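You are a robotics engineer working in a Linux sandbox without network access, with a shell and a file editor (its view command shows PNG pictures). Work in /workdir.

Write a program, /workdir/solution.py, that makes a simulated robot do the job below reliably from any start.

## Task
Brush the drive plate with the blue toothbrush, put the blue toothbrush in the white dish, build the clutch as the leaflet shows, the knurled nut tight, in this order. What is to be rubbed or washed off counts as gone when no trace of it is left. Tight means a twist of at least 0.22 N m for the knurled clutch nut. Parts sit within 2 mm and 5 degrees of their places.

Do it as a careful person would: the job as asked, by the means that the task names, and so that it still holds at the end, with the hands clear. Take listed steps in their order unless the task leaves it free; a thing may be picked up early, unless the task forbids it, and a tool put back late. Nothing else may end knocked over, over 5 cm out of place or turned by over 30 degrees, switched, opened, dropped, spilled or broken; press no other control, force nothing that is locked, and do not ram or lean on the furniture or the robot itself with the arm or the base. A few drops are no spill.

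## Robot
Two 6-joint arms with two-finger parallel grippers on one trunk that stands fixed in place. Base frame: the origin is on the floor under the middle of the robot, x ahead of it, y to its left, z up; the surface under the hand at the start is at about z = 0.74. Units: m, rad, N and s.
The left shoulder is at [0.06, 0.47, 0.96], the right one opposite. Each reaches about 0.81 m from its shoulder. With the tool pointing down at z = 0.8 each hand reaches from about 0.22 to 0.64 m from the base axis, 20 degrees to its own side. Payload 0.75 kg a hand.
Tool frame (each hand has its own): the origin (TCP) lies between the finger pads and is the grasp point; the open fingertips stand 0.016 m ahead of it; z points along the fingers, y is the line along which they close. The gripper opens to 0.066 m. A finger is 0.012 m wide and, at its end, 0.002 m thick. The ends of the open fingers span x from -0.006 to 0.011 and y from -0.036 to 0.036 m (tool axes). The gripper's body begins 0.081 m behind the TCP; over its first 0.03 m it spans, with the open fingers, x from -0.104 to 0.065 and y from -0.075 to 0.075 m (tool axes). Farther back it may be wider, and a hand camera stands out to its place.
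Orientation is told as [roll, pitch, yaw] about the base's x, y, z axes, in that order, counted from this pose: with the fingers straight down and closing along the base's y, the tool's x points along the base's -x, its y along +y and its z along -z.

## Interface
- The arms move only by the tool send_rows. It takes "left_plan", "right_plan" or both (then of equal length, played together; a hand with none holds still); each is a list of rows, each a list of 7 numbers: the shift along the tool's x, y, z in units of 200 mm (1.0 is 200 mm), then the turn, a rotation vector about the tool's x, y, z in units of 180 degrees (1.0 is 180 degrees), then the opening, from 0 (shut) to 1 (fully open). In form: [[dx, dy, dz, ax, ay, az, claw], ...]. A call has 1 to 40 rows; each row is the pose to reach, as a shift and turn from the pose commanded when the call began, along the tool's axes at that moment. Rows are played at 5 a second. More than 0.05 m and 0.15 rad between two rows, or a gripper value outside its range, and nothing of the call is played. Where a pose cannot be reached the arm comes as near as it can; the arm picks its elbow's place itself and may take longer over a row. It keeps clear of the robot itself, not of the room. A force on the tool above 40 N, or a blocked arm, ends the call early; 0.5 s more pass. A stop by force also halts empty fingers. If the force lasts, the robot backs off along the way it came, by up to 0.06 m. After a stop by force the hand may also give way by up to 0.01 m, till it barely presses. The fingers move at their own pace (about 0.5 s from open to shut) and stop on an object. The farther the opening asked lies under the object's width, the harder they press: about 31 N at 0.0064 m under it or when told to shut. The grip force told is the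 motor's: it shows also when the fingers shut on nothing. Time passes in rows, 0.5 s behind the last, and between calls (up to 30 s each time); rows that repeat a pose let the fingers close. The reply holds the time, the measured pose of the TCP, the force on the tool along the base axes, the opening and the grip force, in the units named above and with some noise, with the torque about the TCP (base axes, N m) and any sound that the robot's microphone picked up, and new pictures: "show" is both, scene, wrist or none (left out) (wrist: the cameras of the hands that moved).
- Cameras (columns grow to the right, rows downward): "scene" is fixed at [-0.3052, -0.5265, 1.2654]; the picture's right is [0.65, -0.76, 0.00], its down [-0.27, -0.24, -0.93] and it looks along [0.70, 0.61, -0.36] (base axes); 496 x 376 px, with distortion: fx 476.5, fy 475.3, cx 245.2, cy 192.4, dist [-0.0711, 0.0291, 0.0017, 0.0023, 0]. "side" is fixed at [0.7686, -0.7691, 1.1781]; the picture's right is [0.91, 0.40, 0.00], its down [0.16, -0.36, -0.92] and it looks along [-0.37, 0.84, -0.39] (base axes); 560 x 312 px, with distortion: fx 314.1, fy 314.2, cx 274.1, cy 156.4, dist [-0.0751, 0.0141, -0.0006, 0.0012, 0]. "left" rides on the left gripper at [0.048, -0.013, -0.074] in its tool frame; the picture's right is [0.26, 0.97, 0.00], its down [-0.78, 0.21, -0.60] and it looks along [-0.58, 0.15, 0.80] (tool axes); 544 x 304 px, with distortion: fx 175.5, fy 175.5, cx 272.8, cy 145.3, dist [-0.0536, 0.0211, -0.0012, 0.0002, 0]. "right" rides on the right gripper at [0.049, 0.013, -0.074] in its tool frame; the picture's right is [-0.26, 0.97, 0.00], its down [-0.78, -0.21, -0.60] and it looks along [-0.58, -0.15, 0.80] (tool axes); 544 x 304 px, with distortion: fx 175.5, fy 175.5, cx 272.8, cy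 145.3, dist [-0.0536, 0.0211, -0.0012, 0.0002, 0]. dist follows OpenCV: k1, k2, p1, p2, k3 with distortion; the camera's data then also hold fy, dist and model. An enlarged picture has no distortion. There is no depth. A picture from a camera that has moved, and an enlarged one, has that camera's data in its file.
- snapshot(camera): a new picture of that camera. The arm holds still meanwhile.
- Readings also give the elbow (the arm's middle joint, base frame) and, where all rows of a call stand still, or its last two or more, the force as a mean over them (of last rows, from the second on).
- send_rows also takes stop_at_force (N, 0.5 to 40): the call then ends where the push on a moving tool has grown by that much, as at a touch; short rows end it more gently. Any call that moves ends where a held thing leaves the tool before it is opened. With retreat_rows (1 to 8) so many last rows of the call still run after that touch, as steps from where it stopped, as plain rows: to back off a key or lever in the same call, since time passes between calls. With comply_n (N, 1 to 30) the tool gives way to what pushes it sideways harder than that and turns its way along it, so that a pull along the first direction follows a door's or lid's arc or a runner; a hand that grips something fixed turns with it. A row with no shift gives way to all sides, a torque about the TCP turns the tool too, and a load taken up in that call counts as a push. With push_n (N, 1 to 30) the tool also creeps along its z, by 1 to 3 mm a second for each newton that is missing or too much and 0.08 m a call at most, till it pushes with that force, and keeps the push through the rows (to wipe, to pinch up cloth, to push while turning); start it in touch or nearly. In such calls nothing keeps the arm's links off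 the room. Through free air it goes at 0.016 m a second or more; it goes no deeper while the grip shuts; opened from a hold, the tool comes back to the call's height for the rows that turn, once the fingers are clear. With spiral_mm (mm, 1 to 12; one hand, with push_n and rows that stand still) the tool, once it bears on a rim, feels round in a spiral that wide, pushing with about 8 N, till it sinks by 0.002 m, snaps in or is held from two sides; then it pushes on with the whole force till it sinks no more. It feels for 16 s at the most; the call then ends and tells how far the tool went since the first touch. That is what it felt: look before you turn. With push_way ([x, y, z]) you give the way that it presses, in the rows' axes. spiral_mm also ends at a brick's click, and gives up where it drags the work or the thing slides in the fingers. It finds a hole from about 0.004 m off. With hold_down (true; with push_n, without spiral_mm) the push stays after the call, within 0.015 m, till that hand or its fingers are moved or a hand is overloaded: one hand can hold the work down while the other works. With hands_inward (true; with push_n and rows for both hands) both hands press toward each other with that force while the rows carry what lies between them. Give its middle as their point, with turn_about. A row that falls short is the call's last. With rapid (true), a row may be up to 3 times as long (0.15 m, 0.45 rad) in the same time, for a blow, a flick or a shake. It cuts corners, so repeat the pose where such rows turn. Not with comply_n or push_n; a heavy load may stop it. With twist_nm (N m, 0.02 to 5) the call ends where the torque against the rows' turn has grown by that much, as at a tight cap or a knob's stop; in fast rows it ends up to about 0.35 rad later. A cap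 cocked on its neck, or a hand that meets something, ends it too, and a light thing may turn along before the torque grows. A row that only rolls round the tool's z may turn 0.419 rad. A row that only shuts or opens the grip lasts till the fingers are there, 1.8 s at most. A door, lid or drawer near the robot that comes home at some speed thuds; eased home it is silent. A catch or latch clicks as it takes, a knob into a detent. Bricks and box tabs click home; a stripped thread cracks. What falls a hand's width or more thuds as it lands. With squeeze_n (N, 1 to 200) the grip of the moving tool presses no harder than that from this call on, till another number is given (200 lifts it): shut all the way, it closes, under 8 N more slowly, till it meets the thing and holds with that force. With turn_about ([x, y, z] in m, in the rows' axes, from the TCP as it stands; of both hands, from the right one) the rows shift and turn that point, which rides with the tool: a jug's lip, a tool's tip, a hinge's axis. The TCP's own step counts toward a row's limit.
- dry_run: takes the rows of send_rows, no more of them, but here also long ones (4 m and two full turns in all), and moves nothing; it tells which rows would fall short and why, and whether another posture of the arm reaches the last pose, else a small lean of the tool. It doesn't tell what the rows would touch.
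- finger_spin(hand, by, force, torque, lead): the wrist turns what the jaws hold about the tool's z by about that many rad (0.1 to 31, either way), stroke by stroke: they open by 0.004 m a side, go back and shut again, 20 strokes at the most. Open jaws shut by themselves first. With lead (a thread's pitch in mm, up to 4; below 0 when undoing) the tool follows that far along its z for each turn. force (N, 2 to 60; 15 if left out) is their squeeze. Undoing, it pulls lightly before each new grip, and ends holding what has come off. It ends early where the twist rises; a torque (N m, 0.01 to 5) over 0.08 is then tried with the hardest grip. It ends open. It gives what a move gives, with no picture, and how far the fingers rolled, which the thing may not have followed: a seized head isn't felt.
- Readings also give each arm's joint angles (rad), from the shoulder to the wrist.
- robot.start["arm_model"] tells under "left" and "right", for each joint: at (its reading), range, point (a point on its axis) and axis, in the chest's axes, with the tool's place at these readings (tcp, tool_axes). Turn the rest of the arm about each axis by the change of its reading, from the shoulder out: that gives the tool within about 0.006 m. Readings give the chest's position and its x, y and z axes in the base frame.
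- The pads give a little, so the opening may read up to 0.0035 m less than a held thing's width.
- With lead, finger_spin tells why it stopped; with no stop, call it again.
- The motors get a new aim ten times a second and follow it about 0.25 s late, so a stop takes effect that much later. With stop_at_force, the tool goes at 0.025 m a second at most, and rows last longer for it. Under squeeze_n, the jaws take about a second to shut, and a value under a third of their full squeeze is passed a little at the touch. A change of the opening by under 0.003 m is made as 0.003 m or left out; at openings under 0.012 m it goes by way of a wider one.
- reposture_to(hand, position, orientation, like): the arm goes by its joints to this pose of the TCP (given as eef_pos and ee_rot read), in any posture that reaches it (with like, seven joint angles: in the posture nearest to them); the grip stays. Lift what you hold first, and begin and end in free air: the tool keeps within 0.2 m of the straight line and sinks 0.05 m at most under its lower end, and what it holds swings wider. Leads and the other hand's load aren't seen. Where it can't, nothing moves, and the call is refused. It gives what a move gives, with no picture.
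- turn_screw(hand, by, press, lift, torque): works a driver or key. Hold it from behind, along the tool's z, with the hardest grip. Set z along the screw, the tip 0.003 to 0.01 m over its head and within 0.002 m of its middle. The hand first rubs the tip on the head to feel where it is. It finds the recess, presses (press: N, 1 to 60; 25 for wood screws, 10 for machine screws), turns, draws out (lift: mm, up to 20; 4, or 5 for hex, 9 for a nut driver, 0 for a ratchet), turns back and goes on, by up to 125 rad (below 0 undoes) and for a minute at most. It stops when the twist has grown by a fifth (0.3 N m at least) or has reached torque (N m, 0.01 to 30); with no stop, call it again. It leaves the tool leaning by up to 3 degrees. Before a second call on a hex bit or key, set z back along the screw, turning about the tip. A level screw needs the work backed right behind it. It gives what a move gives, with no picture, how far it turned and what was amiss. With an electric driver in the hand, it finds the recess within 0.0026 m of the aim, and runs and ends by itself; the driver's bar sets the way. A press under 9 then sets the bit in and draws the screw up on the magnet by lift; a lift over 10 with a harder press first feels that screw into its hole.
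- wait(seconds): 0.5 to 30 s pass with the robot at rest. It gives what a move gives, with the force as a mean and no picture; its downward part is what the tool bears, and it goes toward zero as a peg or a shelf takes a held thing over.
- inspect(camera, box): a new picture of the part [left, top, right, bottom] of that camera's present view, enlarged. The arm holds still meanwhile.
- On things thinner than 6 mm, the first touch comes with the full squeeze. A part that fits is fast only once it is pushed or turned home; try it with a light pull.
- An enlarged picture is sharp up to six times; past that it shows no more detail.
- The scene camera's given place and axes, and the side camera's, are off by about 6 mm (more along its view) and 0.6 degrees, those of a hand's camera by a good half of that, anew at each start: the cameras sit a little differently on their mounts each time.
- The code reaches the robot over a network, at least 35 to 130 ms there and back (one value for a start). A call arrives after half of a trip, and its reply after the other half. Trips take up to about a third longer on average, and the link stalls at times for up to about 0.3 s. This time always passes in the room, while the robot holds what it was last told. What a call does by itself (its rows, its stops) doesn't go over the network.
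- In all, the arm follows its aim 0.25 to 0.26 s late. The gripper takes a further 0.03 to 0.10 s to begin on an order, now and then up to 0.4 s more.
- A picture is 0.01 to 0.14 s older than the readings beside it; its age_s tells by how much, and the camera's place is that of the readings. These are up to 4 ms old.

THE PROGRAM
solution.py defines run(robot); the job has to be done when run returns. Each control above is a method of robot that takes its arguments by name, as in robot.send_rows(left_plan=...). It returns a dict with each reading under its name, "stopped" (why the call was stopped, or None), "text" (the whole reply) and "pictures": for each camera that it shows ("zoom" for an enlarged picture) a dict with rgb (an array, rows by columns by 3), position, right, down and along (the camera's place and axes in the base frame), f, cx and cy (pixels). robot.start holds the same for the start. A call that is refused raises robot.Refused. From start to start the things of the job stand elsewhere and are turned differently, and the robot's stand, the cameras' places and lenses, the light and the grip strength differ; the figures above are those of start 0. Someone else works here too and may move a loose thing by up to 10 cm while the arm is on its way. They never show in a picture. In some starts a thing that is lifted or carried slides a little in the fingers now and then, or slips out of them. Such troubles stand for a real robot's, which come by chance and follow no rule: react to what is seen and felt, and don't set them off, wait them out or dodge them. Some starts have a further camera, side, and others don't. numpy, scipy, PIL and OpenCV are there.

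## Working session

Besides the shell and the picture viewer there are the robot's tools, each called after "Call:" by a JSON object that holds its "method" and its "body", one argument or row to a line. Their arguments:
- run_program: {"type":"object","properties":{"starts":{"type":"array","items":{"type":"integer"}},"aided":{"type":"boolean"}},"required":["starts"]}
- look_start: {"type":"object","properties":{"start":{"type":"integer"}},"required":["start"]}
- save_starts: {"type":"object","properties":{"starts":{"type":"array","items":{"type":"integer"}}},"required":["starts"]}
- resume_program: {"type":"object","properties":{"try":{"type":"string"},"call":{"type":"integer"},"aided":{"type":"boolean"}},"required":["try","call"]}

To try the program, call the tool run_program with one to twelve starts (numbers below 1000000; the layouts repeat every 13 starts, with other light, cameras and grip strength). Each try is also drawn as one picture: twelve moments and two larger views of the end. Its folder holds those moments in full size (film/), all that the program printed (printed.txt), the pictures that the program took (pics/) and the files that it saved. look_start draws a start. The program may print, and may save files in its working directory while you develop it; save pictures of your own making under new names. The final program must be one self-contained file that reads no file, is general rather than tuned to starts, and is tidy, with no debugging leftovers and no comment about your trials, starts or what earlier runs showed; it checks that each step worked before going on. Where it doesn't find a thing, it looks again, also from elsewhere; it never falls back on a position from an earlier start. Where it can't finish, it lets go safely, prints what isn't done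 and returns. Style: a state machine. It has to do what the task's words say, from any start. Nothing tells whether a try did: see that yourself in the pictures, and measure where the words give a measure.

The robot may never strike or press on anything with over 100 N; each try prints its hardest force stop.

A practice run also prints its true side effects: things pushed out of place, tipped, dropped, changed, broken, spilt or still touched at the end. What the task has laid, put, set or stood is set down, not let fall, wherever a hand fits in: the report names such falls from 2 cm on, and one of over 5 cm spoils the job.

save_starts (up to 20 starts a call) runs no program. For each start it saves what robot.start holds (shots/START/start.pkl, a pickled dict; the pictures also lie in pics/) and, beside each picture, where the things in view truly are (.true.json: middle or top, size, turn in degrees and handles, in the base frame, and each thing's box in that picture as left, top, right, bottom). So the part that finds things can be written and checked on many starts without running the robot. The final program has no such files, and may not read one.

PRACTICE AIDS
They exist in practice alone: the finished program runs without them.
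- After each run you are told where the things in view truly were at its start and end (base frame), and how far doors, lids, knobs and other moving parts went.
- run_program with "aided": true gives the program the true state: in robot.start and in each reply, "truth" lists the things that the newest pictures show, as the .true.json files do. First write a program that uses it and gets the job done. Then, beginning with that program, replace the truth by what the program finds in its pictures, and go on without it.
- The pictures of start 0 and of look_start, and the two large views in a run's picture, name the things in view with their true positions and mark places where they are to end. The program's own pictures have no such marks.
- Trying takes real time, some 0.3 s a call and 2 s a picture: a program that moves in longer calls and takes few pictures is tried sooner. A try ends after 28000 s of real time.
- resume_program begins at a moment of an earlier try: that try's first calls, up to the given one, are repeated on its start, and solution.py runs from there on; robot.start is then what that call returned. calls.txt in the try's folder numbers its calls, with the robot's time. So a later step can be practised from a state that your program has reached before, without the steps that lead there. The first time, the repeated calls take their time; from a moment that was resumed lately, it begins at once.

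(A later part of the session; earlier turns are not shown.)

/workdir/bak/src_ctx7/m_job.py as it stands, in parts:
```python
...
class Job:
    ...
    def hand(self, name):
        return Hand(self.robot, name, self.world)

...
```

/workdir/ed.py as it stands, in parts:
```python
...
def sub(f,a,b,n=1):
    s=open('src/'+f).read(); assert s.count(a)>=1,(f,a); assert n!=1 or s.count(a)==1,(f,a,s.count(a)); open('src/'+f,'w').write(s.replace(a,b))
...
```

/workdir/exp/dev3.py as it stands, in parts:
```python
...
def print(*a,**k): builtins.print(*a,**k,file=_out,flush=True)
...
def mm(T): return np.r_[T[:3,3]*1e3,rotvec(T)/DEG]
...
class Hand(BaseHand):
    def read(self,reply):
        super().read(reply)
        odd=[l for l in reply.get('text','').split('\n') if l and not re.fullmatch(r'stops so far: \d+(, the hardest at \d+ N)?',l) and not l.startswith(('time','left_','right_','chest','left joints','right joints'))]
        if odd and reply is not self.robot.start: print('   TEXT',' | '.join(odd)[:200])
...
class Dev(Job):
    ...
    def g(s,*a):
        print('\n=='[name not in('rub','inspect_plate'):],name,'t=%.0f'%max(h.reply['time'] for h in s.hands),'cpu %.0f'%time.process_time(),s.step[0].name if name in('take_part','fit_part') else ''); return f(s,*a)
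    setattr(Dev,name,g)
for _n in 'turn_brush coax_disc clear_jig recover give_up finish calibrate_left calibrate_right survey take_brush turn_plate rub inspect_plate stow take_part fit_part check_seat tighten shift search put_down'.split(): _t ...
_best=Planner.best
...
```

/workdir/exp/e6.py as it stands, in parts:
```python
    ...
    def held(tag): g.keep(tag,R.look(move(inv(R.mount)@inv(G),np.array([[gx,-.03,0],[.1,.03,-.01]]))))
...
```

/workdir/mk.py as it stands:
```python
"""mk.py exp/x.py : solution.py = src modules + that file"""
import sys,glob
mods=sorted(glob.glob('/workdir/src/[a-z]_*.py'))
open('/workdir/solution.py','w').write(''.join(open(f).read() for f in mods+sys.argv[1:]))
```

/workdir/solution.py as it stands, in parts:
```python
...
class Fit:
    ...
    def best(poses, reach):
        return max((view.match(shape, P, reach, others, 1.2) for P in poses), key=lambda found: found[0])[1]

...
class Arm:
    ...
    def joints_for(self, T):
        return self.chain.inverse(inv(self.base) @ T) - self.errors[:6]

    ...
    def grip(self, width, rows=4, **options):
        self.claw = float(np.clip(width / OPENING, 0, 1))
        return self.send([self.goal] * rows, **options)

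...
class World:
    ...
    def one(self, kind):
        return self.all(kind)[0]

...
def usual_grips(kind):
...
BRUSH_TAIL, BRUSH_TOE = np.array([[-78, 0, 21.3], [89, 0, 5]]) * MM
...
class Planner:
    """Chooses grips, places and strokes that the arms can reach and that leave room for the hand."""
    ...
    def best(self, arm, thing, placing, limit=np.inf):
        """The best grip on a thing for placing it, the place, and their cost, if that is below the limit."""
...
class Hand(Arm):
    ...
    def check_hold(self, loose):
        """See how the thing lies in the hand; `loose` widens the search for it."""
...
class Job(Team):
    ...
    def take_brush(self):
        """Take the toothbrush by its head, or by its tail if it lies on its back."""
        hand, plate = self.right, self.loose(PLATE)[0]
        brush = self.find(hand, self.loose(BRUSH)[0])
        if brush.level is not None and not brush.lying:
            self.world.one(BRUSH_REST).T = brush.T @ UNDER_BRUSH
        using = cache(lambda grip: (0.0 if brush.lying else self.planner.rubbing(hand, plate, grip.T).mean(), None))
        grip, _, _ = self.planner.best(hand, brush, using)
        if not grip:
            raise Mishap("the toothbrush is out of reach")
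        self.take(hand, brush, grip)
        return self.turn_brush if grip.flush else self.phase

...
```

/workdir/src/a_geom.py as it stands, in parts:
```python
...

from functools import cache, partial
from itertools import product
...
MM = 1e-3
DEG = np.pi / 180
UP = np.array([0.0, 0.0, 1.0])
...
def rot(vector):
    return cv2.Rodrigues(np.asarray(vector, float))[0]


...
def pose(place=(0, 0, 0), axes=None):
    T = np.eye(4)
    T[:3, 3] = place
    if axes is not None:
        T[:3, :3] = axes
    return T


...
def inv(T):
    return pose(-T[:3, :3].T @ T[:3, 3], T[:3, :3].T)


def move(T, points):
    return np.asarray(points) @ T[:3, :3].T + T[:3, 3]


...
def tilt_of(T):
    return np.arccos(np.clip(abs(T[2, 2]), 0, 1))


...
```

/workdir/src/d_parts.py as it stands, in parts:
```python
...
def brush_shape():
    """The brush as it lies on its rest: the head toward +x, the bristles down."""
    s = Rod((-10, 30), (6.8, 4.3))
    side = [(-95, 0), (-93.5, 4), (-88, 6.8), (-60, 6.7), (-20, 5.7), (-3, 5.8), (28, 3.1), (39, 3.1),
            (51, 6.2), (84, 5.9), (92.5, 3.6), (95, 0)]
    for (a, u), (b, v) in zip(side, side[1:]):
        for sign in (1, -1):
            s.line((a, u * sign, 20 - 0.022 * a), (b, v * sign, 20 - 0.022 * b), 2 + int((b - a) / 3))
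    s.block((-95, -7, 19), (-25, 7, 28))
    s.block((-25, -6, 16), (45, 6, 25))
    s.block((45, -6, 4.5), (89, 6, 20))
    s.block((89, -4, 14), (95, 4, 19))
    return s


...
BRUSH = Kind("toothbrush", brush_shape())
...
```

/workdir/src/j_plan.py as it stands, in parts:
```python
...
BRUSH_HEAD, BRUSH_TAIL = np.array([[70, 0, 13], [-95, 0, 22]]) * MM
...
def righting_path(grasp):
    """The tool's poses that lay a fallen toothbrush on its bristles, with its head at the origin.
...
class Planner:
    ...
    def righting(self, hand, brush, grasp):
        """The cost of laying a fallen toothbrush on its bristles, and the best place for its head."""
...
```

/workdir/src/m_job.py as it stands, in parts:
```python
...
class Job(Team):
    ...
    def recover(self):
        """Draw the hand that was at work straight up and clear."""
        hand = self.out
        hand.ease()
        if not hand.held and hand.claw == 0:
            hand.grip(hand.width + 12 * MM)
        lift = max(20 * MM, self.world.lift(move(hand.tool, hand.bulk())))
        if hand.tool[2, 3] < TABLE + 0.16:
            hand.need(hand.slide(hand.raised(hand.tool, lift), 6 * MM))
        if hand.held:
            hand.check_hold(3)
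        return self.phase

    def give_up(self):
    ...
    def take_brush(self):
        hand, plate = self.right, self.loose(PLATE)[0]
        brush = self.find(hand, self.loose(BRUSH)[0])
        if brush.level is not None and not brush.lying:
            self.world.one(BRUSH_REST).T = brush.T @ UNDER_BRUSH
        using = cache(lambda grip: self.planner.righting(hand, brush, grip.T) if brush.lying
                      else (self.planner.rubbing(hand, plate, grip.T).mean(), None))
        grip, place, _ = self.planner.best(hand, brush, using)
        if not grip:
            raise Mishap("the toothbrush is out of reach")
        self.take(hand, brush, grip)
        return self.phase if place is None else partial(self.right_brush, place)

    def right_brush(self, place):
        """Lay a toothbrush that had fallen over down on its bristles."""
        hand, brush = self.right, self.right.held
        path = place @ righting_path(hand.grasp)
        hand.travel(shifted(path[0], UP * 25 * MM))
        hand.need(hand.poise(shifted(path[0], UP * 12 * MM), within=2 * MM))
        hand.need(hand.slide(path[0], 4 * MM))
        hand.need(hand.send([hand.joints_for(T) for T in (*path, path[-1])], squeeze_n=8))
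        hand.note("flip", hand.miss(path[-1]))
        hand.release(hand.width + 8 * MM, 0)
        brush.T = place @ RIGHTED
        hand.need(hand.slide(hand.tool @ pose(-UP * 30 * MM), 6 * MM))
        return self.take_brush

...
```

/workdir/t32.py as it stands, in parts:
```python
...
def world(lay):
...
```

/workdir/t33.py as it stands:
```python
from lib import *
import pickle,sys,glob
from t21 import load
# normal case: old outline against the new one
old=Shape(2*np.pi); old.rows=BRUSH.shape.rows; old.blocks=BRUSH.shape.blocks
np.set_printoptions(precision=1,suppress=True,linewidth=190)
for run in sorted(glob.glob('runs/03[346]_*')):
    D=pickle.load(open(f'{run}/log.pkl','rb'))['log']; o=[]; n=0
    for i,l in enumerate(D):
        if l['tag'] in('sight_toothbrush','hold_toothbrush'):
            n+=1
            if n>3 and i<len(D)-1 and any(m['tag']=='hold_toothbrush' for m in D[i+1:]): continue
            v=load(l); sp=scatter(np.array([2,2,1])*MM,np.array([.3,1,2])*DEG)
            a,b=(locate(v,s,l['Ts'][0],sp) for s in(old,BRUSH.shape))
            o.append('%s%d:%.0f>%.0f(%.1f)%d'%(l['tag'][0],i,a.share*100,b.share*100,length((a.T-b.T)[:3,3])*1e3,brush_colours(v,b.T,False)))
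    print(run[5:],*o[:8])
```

View /workdir/v/a.png

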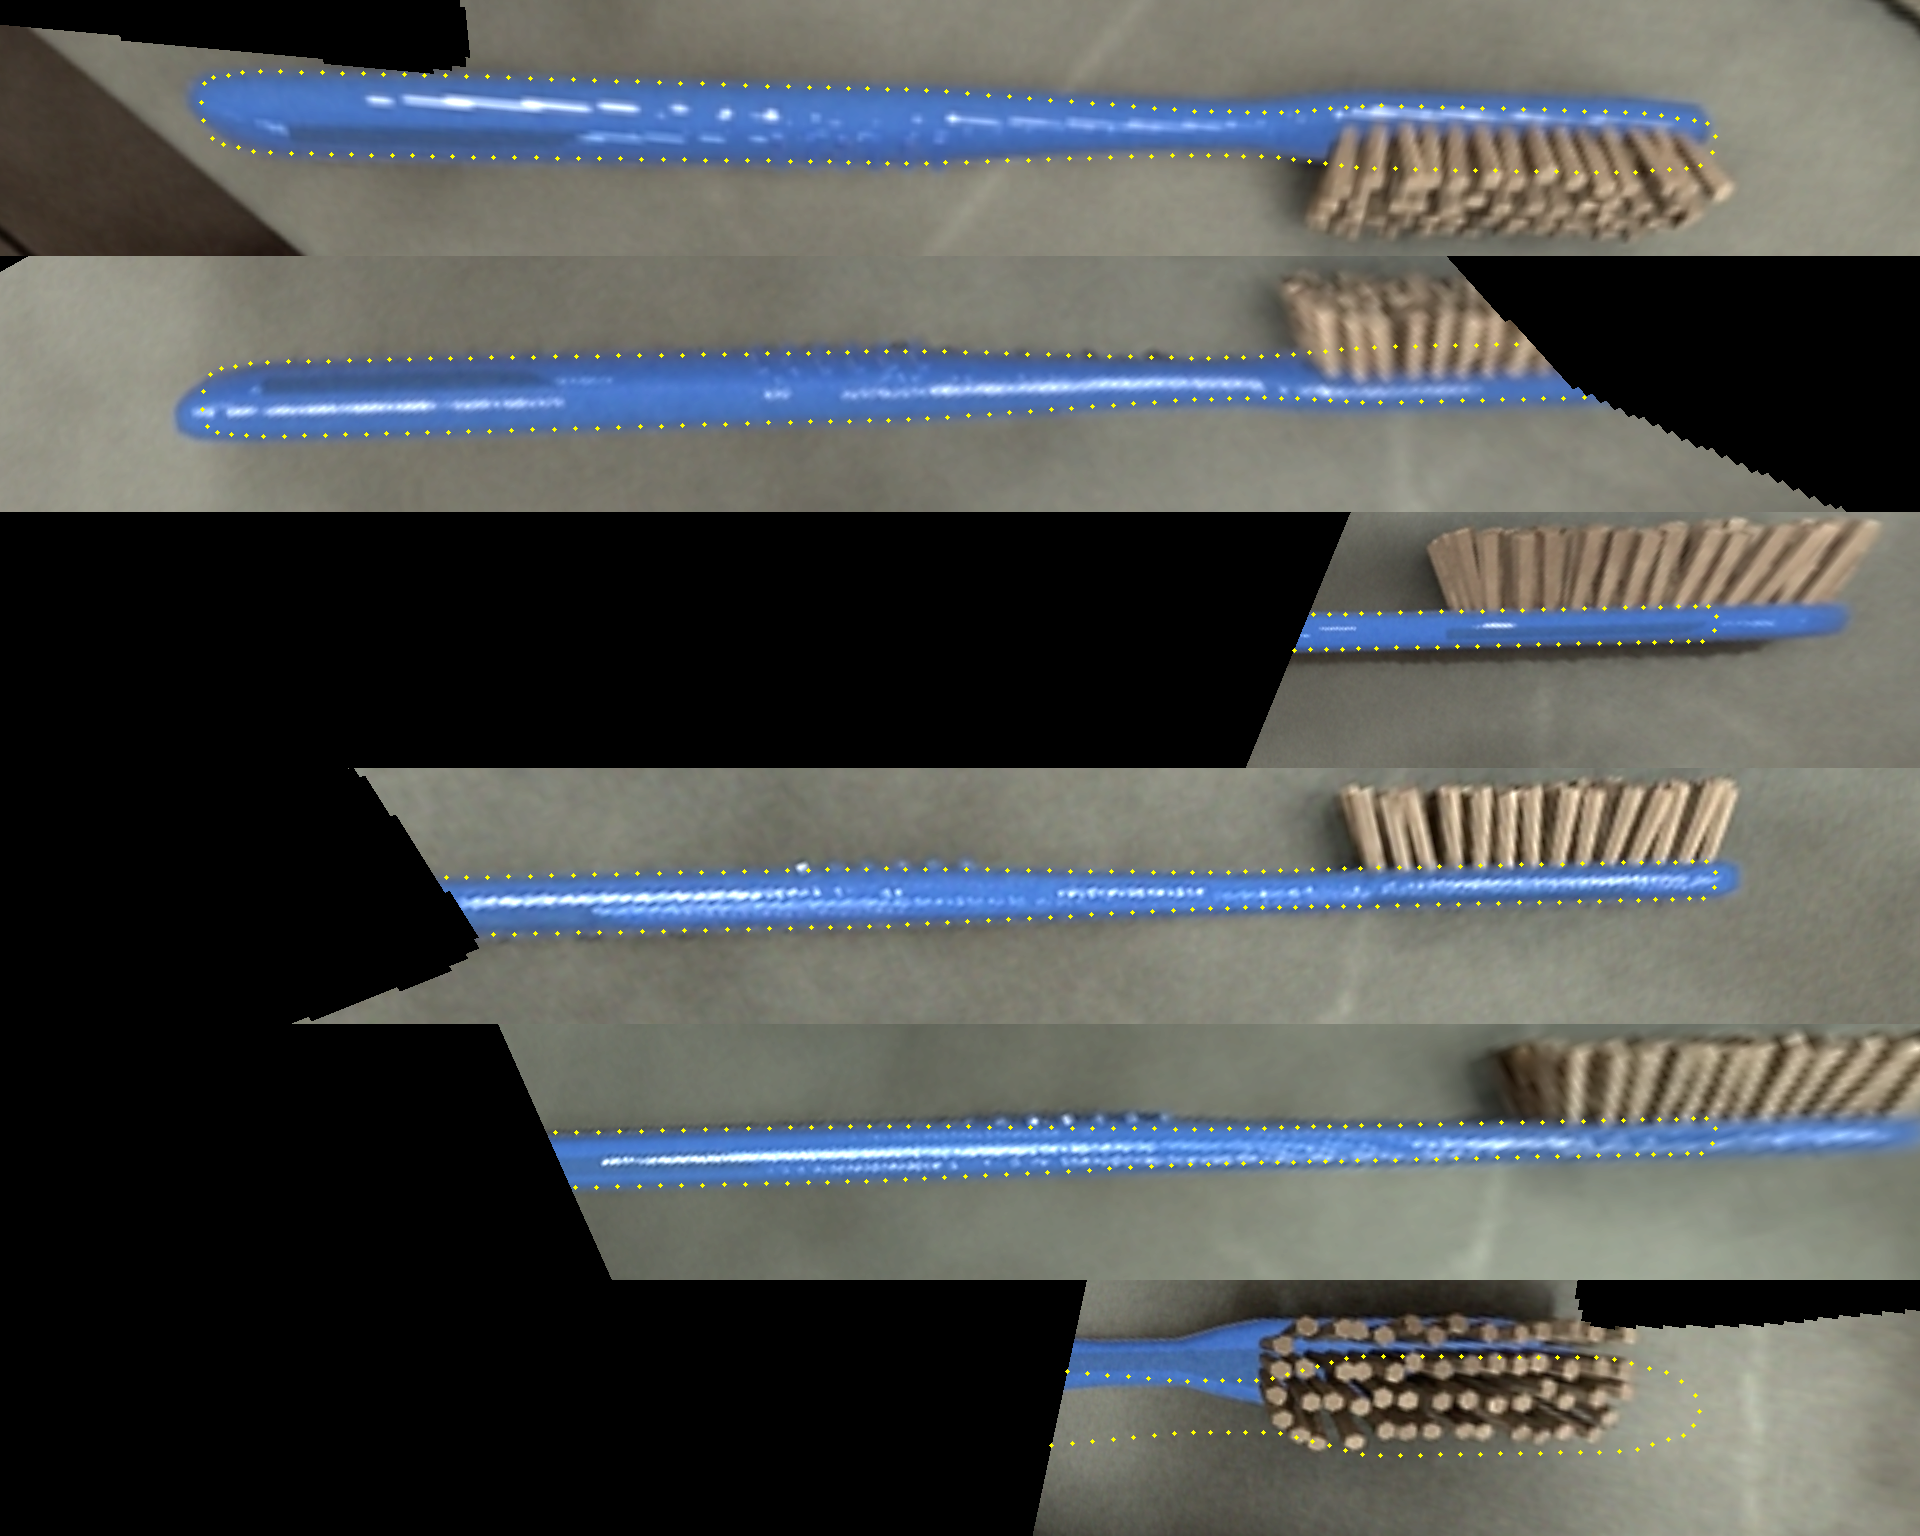

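```bash
cd /workdir && cat > e1.py <<'E'
from ed import *
sub('d_parts.py','''2 + int((b - a) / 3))''','''2 + int((b - a) / 3),
                   weight=4 if b - a < 3 else 1)''')
sub('m_job.py','''        grip, place, _ = self.planner.best(hand, brush, using)''','''        grip, _, _ = self.planner.best(hand, brush, using)''')
sub('m_job.py','''self.phase if place is None else partial(self.right_brush, place)''','''self.right_brush if grip.flush else self.phase''')
sub('m_job.py','''    def right_brush(self, place):''','''    def right_brush(self):''')
sub('m_job.py','''        path = place @ righting_path(hand.grasp)
''','''        _, place = self.planner.righting(hand, brush, hand.hold.T)
        path = place @ righting_path(hand.hold.T)
''')
sub('m_job.py','''            hand.check_hold(3)
        return self.phase''','''            hand.check_hold(3)
        fallen = hand.held and hand.held.kind is BRUSH and hand.hold.flush
        return self.right_brush if fallen and self.phase != self.give_up else self.phase''')
sub('a_geom.py','from functools import cache, partial','from functools import cache')
E
python3 e1.py; sed -i 's/turn_brush coax/right_brush coax/' exp/dev3.py; python3 t37.py | tail -26 | cut -c1-150; python3 t33.py | tail -8
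cat > exp/flip.py <<'E'
# ---- the brush is turned on its back or side and then brought back, again and again
_path=righting_path
def _to_back(grasp):
    pitches=np.linspace(82,0,26)*DEG; M=pose(UP*.026,rot([np.pi,0,0])); grasp=M@grasp; tail=move(M,BRUSH_TAIL); head=move(M,[.067,0,.016])
    poses=[pose((-0.165,0,.002),rot([0,-p,0]))@pose(-tail) for p in pitches]; axes=(poses[0]@grasp)[:3,:3]; tilt=np.arctan2(-axes[0,2],-axes[2,2])
    return np.array([pose(move(T,head)-UP*5*MM*np.sin(p),rot([0,-tilt*max(0,1-p/1.25),0])@axes)@pose(-move(inv(grasp),head)) for T,p in zip(poses,pitches)])
def _to_side(grasp):
    return np.array([pose(UP*.058,rot([0,-12*DEG,0])@rot([76*DEG,0,0]))@pose(-BRUSH_HEAD)@grasp])
def _rub(s):
    global righting_path
    h=s.right; k=s.k=s.__dict__.get('k',0)+1; s.tries=0
    if k>4: return s.finish
    print('SPOIL',k); righting_path=_to_back if k%2 else _to_side
    try:
        if s.planner.righting(h,h.held,h.hold.T)[1] is None: righting_path=_to_side
        return s.right_brush()
    finally: righting_path=_path
Dev.rub=_rub
_best0=Planner.best
def _bb(s,h,t,using,*a):
    if t.kind is BRUSH and not t.lying: return _best0(s,h,t,lambda g:(20*tilt_of(g.T),None),*a)
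    return _best0(s,h,t,using,*a)
Planner.best=_bb
_som=Planner.righting
def _so(s,hand,b,G):
    r=_som(s,hand,b,G); print('  righting %.1f'%r[0],r[1] is not None and (mm(r[1]),hand.joints_for(r[1]@righting_path(G)[0]))); return r
Planner.righting=_so
E
python3 mk.py exp/dev3.py exp/flip.py && python3 -c "import ast;ast.parse(open('solution.py').read())"; cat > t39.py <<'E'
from t32 import *
import lib
Dev=type('D',(),{}); exec(open('exp/flip.py').read().split('def _rub')[0])
for lay in (11,0,2,7):
    m,w=world(lay); h=Hand(m,'right',w); P=Planner(w); b=w.one(BRUSH)
    for f in(_to_back,_to_side):
        Planner.righting.__globals__['righting_path']=f; print(lay,P.righting(h,b,usual_grips(BRUSH)[0].T)[0])
E
python3 t39.py
```

```text
start89 | 33 | tilt | 177 | 1 s0.99 roll   -3 yaw    1 d[-6  3  5] | 1 s0.99 roll   -3 yaw    1 d[-6  3  5] | 1.0s
start89 | 63 | tilt | 80 | 1 s0.52 roll -180 yaw    6 d[-11  23  -1] | 1 s0.53 roll  180 yaw    5 d[-13  27  -1] | 1.8s
start89 | 64 | tilt | 80 | 1 s0.54 roll  180 yaw -176 d[-10  29  -1] | 1 s0.81 roll  100 yaw   -1 d[-3  6  0] | 1.8s
start89 | 70 | tilt | 80 | 1 s0.70 roll  100 yaw   -2 d[-3 -1  0] | 1 s0.88 roll  100 yaw   -2 d[-5  9  0] | 1.7s
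start89 | 95 | tilt | 80 | 1 s0.78 roll  100 yaw   -1 d[-2  2  0] | 0 s0.90 roll    0 yaw -179 d[-4 -2 10] | 1.0s
start78 | 33 | tilt | 177 | 1 s1.00 roll   -3 yaw   -0 d[ 0 -1  6] | 1 s1.00 roll   -3 yaw   -0 d[ 0 -1  6] | 1.0s
start78 | 36 | tilt | 8 | 1 s0.53 roll  100 yaw    1 d[ 10  -4 -12] | 1 s0.74 roll -180 yaw   -0 d[  3   2 -11] | 1.8s
start78 | 38 | tilt | 8 | 1 s0.79 roll  180 yaw    1 d[  6   2 -13] | 1 s0.78 roll -180 yaw    1 d[  5   3 -10] | 2.5s
start78 | 39 | tilt | 8 | 0 s0.61 roll    0 yaw    1 d[ 7  5 -2] | 0 s0.52 roll    0 yaw -178 d[-5  0 -2] | 2.9s
start78 | 42 | tilt | 8 | 1 s0.88 roll  180 yaw    1 d[  7   1 -11] | 1 s0.82 roll  180 yaw    0 d[  5   3 -12] | 1.9s
start67 | 33 | tilt | 177 | 1 s0.98 roll   -3 yaw    1 d[-5 -2  6] | 1 s0.99 roll   -2 yaw    1 d[-5 -2  6] | 1.0s
start67 | 41 | tilt | 80 | 1 s0.72 roll -100 yaw    2 d[-4  2  0] | 1 s0.67 roll -100 yaw    2 d[-5  2  1] | 1.7s
start67 | 42 | tilt | 80 | 1 s0.65 roll -100 yaw    2 d[-5  2  0] | 1 s0.68 roll -100 yaw    2 d[-2 -2  1] | 1.8s
start67 | 43 | tilt | 80 | 1 s0.76 roll -100 yaw    2 d[-2 -1  1] | 0 s0.58 roll    0 yaw  177 d[-3 -2 10] | 2.0s
start70 | 46 | tilt | 80 | 1 s0.77 roll  100 yaw   -2 d[4 6 1] | 0 s0.42 roll    0 yaw -175 d[ 5 -3 10] | 1.8s
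start70 | 55 | tilt | 80 | 1 s0.71 roll  100 yaw   -1 d[4 6 1] | 1 s0.75 roll  100 yaw   -1 d[4 5 1] | 1.7s
start70 | 56 | tilt | 80 | 1 s0.66 roll -180 yaw   -2 d[ -3 -19  -1] | 1 s0.84 roll  100 yaw   -2 d[ 5 -3  1] | 1.3s
start70 | 57 | tilt | 80 | 1 s0.67 roll  100 yaw   -1 d[4 4 0] | 1 s0.60 roll  100 yaw   -1 d[4 4 0] | 1.8s
start70 | 58 | tilt | 80 | 0 s0.49 roll    0 yaw   -2 d[-9  2 10] | 1 s0.84 roll -100 yaw -179 d[  5 -16  -1] | 1.6s
start70 | 63 | tilt | 175 | 1 s1.00 roll    1 yaw   -1 d[2 4 1] | 1 s0.85 roll   -1 yaw   -0 d[ 7  4 -3] | 1.6s
start70 | 64 | tilt | 175 | 1 s0.83 roll    3 yaw    0 d[0 4 3] | 1 s0.77 roll    7 yaw    0 d[-14   7   6] | 3.0s
start89 | 33 | tilt | 177 | 1 s0.99 roll   -3 yaw    1 d[-6  3  5] | 1 s0.99 roll   -3 yaw    1 d[-6  3  5] | 1.1s
start89 | 37 | tilt | 3 | 1 s0.89 roll -180 yaw    0 d[-3  3 -2] | 1 s0.65 roll -180 yaw   -1 d[15  0 -2] | 2.0s
start89 | 38 | tilt | 3 | 1 s0.84 roll  180 yaw    1 d[-5  2 -1] | 0 s0.41 roll    0 yaw -179 d[ 2  1 10] | 1.3s
start89 | 39 | tilt | 3 | 1 s0.90 roll -180 yaw   -0 d[-3  3 -2] | 1 s0.88 roll -180 yaw   -1 d[-6  3 -1] | 1.4s
start89 | 41 | tilt | 2 | 1 s0.96 roll -180 yaw   -0 d[-3  3 -2] | 1 s0.95 roll  180 yaw   -1 d[-5  3 -2] | 1.4s
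034_start66 s83:100>100(0.0)1 s84:99>99(0.2)1 h85:98>100(0.6)1 h107:88>82(1.6)1 s108:96>97(0.0)1
034_start67 s33:98>99(0.3)1 s34:97>97(0.2)1 h35:98>100(0.5)1 h57:100>98(0.7)1 s58:99>99(0.1)1
034_start73 s33:35>37(0.9)0 s35:100>100(0.0)1 s36:100>99(0.1)1 h59:94>86(0.6)1 s60:100>100(0.0)1
034_start77 s33:98>98(0.3)1 s34:93>95(0.3)1 h35:92>98(0.3)1 h58:98>100(0.5)1 s59:100>100(0.2)1
036_start78 s51:99>98(0.3)1 s52:99>99(0.2)1 h53:90>95(0.4)1 h74:95>89(0.5)1 s75:100>100(0.1)1
036_start85 s33:97>98(0.2)1 s34:96>94(0.1)1 h35:100>100(0.2)1 h56:100>100(0.2)1 s57:99>99(0.0)1
036_start88 s33:99>99(0.2)1 s34:100>100(0.1)1 h35:98>98(0.3)1 h57:100>100(0.3)1 s58:96>96(0.0)1
036_start89 s33:99>99(0.2)1 s34:48>41(2.2)0 s35:17>19(0.1)0 s37:71>71(0.6)0 s38:84>87(0.0)0 s39:90>90(1.4)0 s40:82>85(0.0)0 s41:95>94(0.7)0
11 2.1728090837606766
11 inf
0 2.2310945421655477
0 inf
2 2.1134932564259516
2 inf
7 2.1779033881035814
7 inf
```

```bash
cd /workdir && sed -i 's/weight=4 if b - a < 3/weight=2 if b - a < 3/' src/d_parts.py && sed -i 's/UP\*.058,rot(\[0,-12\*DEG,0\])/UP*.064,rot([0,-16*DEG,0])/' exp/flip.py && python3 t39.py && python3 mk.py exp/dev3.py exp/flip.py
```

```text
11 2.1728090837606766
11 3.865431858478493
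0 2.2310945421655477
0 3.9190585184864632
2 2.1134932564259516
2 3.7468997650076137
7 2.1779033881035814
7 3.659316624666549
```

Call:
{"method": "run_program", "body": {
  "starts": [89,78,67,72],
  "aided": true
}}

```text
start 89: the program ran to its end; ended at 645 s after 233 calls; force stops 0; side effects: plate brush is still touched; picture: runs/039_start89/film.png
truly, at the start (base frame, m): blue toothbrush middle [0.413, -0.114, 0.755], turned -2.0 degrees; drive plate middle [0.414, 0.015, 0.757], turned -103.0 degrees; brush dish top [0.495, -0.284, 0.744], turned -112.0 degrees; friction disc middle [0.584, 0.332, 0.756], turned -93.0 degrees; steel disc middle [0.579, -0.046, 0.755], turned -88.0 degrees; friction disc middle [0.594, 0.521, 0.756], turned -115.0 degrees; clutch spring middle [0.463, 0.261, 0.751], turned -78.0 degrees; clutch spring middle [0.323, 0.357, 0.751], turned -104.0 degrees; clutch spring middle [0.484, 0.41, 0.751], turned 77.0 degrees; clutch spring middle [0.564, 0.42, 0.751], turned 68.0 degrees; clutch spring middle [0.492, 0.331, 0.751], turned 48.0 degrees; clutch spring middle [0.487, 0.53, 0.751], turned -61.0 degrees; clutch spring middle [0.476, 0.295, 0.751], turned -77.0 degrees; spring cover middle [0.36, 0.244, 0.746], turned 77.0 degrees; knurled clutch nut middle [0.396, 0.133, 0.747], turned 154.0 degrees; brush rest middle [0.391, -0.113, 0.748], turned -1.0 degrees
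truly, at the end (base frame, m): blue toothbrush middle [0.312, -0.5, 0.928], turned -8.0 degrees; drive plate middle [0.415, 0.015, 0.757], turned -103.0 degrees; brush dish top [0.495, -0.284, 0.744], turned -112.0 degrees; friction disc middle [0.584, 0.332, 0.756], turned -93.0 degrees; steel disc middle [0.579, -0.046, 0.755], turned -88.0 degrees; friction disc middle [0.594, 0.521, 0.756], turned -115.0 degrees; clutch spring middle [0.463, 0.261, 0.751], turned -78.0 degrees; clutch spring middle [0.323, 0.357, 0.751], turned -104.0 degrees; clutch spring middle [0.484, 0.41, 0.751], turned 77.0 degrees; clutch spring middle [0.564, 0.42, 0.751], turned 68.0 degrees; clutch spring middle [0.492, 0.331, 0.751], turned 48.0 degrees; clutch spring middle [0.487, 0.53, 0.751], turned -61.0 degrees; clutch spring middle [0.476, 0.295, 0.751], turned -77.0 degrees; spring cover middle [0.36, 0.244, 0.746], turned 77.0 degrees; knurled clutch nut middle [0.396, 0.133, 0.747], turned 154.0 degrees; white dish middle [0.495, -0.284, 0.75], turned -112.0 degrees

start 78: the program ran to its end; ended at 590 s after 220 calls; force stops 0; side effects: none; picture: runs/039_start78/film.png
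truly, at the start (base frame, m): blue toothbrush middle [0.425, -0.091, 0.755], turned -1.0 degrees; drive plate middle [0.376, 0.01, 0.757], turned 92.0 degrees; brush dish top [0.516, -0.233, 0.744], turned -61.0 degrees; friction disc middle [0.624, 0.383, 0.756], turned -93.0 degrees; steel disc middle [0.602, 0.032, 0.755], turned -97.0 degrees; friction disc middle [0.5, 0.594, 0.756], turned -87.0 degrees; clutch spring middle [0.588, 0.644, 0.751], turned 51.0 degrees; clutch spring middle [0.304, 0.544, 0.751], turned 44.0 degrees; clutch spring middle [0.342, 0.492, 0.751], turned 169.0 degrees; clutch spring middle [0.517, 0.097, 0.751], turned 39.0 degrees; clutch spring middle [0.529, 0.368, 0.751], turned -132.0 degrees; clutch spring middle [0.641, 0.242, 0.751], turned 62.0 degrees; clutch spring middle [0.585, 0.112, 0.751], turned -40.0 degrees; spring cover middle [0.434, 0.395, 0.746], turned 138.0 degrees; knurled clutch nut middle [0.382, 0.213, 0.747], turned 6.0 degrees; brush rest middle [0.404, -0.091, 0.748], turned 0.0 degrees
truly, at the end (base frame, m): blue toothbrush middle [0.43, -0.146, 0.744], turned -145.0 degrees; drive plate middle [0.376, 0.01, 0.757], turned 92.0 degrees; brush dish top [0.516, -0.233, 0.744], turned -61.0 degrees; friction disc middle [0.624, 0.383, 0.756], turned -93.0 degrees; steel disc middle [0.602, 0.032, 0.755], turned -97.0 degrees; friction disc middle [0.5, 0.594, 0.756], turned -87.0 degrees; clutch spring middle [0.588, 0.644, 0.751], turned 51.0 degrees; clutch spring middle [0.304, 0.544, 0.751], turned 44.0 degrees; clutch spring middle [0.342, 0.492, 0.751], turned 169.0 degrees; clutch spring middle [0.517, 0.097, 0.751], turned 39.0 degrees; clutch spring middle [0.529, 0.368, 0.751], turned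 -132.0 degrees; clutch spring middle [0.641, 0.242, 0.751], turned 62.0 degrees; clutch spring middle [0.585, 0.112, 0.751], turned -40.0 degrees; spring cover middle [0.434, 0.395, 0.746], turned 138.0 degrees; knurled clutch nut middle [0.382, 0.213, 0.747], turned 6.0 degrees; brush rest middle [0.404, -0.091, 0.748], turned 0.0 degrees

start 67: the program ran to its end; ended at 466 s after 172 calls; force stops 0; side effects: none; picture: runs/039_start67/film.png
truly, at the start (base frame, m): blue toothbrush middle [0.462, -0.114, 0.755], turned -8.0 degrees; drive plate middle [0.371, 0.003, 0.757], turned -89.0 degrees; brush dish top [0.495, -0.28, 0.744], turned -87.0 degrees; friction disc middle [0.54, 0.347, 0.756], turned -101.0 degrees; steel disc middle [0.545, -0.008, 0.755], turned -91.0 degrees; friction disc middle [0.557, 0.535, 0.756], turned -97.0 degrees; clutch spring middle [0.316, 0.532, 0.751], turned 36.0 degrees; clutch spring middle [0.382, 0.439, 0.751], turned 0.0 degrees; clutch spring middle [0.549, 0.113, 0.751], turned -105.0 degrees; clutch spring middle [0.286, 0.372, 0.751], turned -103.0 degrees; clutch spring middle [0.434, 0.36, 0.751], turned 1.0 degrees; clutch spring middle [0.38, 0.307, 0.751], turned -161.0 degrees; clutch spring middle [0.36, 0.647, 0.751], turned -68.0 degrees; spring cover middle [0.283, 0.278, 0.746], turned -120.0 degrees; knurled clutch nut middle [0.275, 0.128, 0.747], turned 34.0 degrees; brush rest middle [0.441, -0.111, 0.748], turned -8.0 degrees
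truly, at the end (base frame, m): blue toothbrush middle [0.428, -0.173, 0.744], turned 177.0 degrees; drive plate middle [0.371, 0.003, 0.757], turned -89.0 degrees; brush dish top [0.495, -0.28, 0.744], turned -87.0 degrees; friction disc middle [0.54, 0.347, 0.756], turned -101.0 degrees; steel disc middle [0.545, -0.008, 0.755], turned -91.0 degrees; friction disc middle [0.557, 0.535, 0.756], turned -97.0 degrees; clutch spring middle [0.316, 0.532, 0.751], turned 36.0 degrees; clutch spring middle [0.382, 0.439, 0.751], turned 0.0 degrees; clutch spring middle [0.549, 0.113, 0.751], turned -105.0 degrees; clutch spring middle [0.286, 0.372, 0.751], turned -103.0 degrees; clutch spring middle [0.434, 0.36, 0.751], turned 1.0 degrees; clutch spring middle [0.38, 0.307, 0.751], turned -161.0 degrees; clutch spring middle [0.36, 0.647, 0.751], turned -68.0 degrees; spring cover middle [0.283, 0.278, 0.746], turned -120.0 degrees; knurled clutch nut middle [0.275, 0.128, 0.747], turned 34.0 degrees; brush rest middle [0.441, -0.111, 0.748], turned -8.0 degrees

start 72: the program ran to its end; ended at 674 s after 241 calls; force stops 0; side effects: plate brush is still touched; picture: runs/039_start72/film.png
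truly, at the start (base frame, m): blue toothbrush middle [0.438, -0.199, 0.755], turned -2.0 degrees; drive plate middle [0.358, -0.05, 0.757], turned 122.0 degrees; brush dish top [0.439, -0.312, 0.744], turned -78.0 degrees; friction disc middle [0.583, 0.262, 0.756], turned -92.0 degrees; steel disc middle [0.556, -0.103, 0.755], turned -84.0 degrees; friction disc middle [0.551, 0.5, 0.756], turned -71.0 degrees; clutch spring middle [0.662, 0.23, 0.751], turned -114.0 degrees; clutch spring middle [0.533, 0.373, 0.751], turned 74.0 degrees; clutch spring middle [0.373, 0.439, 0.751], turned -143.0 degrees; clutch spring middle [0.435, 0.417, 0.751], turned 108.0 degrees; clutch spring middle [0.684, 0.355, 0.751], turned -84.0 degrees; clutch spring middle [0.352, 0.5, 0.751], turned 101.0 degrees; clutch spring middle [0.403, 0.455, 0.751], turned 3.0 degrees; spring cover middle [0.432, 0.319, 0.746], turned -56.0 degrees; knurled clutch nut middle [0.636, 0.151, 0.747], turned -5.0 degrees; brush rest middle [0.416, -0.198, 0.748], turned -2.0 degrees
truly, at the end (base frame, m): blue toothbrush middle [0.308, -0.499, 0.932], turned -10.0 degrees; drive plate middle [0.356, -0.1, 0.757], turned 122.0 degrees; brush dish top [0.439, -0.312, 0.744], turned -78.0 degrees; friction disc middle [0.583, 0.262, 0.756], turned -92.0 degrees; steel disc middle [0.556, -0.103, 0.755], turned -84.0 degrees; friction disc middle [0.551, 0.5, 0.756], turned -71.0 degrees; clutch spring middle [0.662, 0.23, 0.751], turned -114.0 degrees; clutch spring middle [0.533, 0.373, 0.751], turned 74.0 degrees; clutch spring middle [0.373, 0.439, 0.751], turned -143.0 degrees; clutch spring middle [0.435, 0.417, 0.751], turned 108.0 degrees; clutch spring middle [0.352, 0.5, 0.751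], turned 101.0 degrees; clutch spring middle [0.403, 0.455, 0.751], turned 3.0 degrees; spring cover middle [0.432, 0.319, 0.746], turned -56.0 degrees; knurled clutch nut middle [0.636, 0.151, 0.747], turned -5.0 degrees; white dish middle [0.439, -0.312, 0.75], turned -78.0 degrees; wooden rest middle [0.551, 0.5, 0.747], turned -71.0 degrees
```

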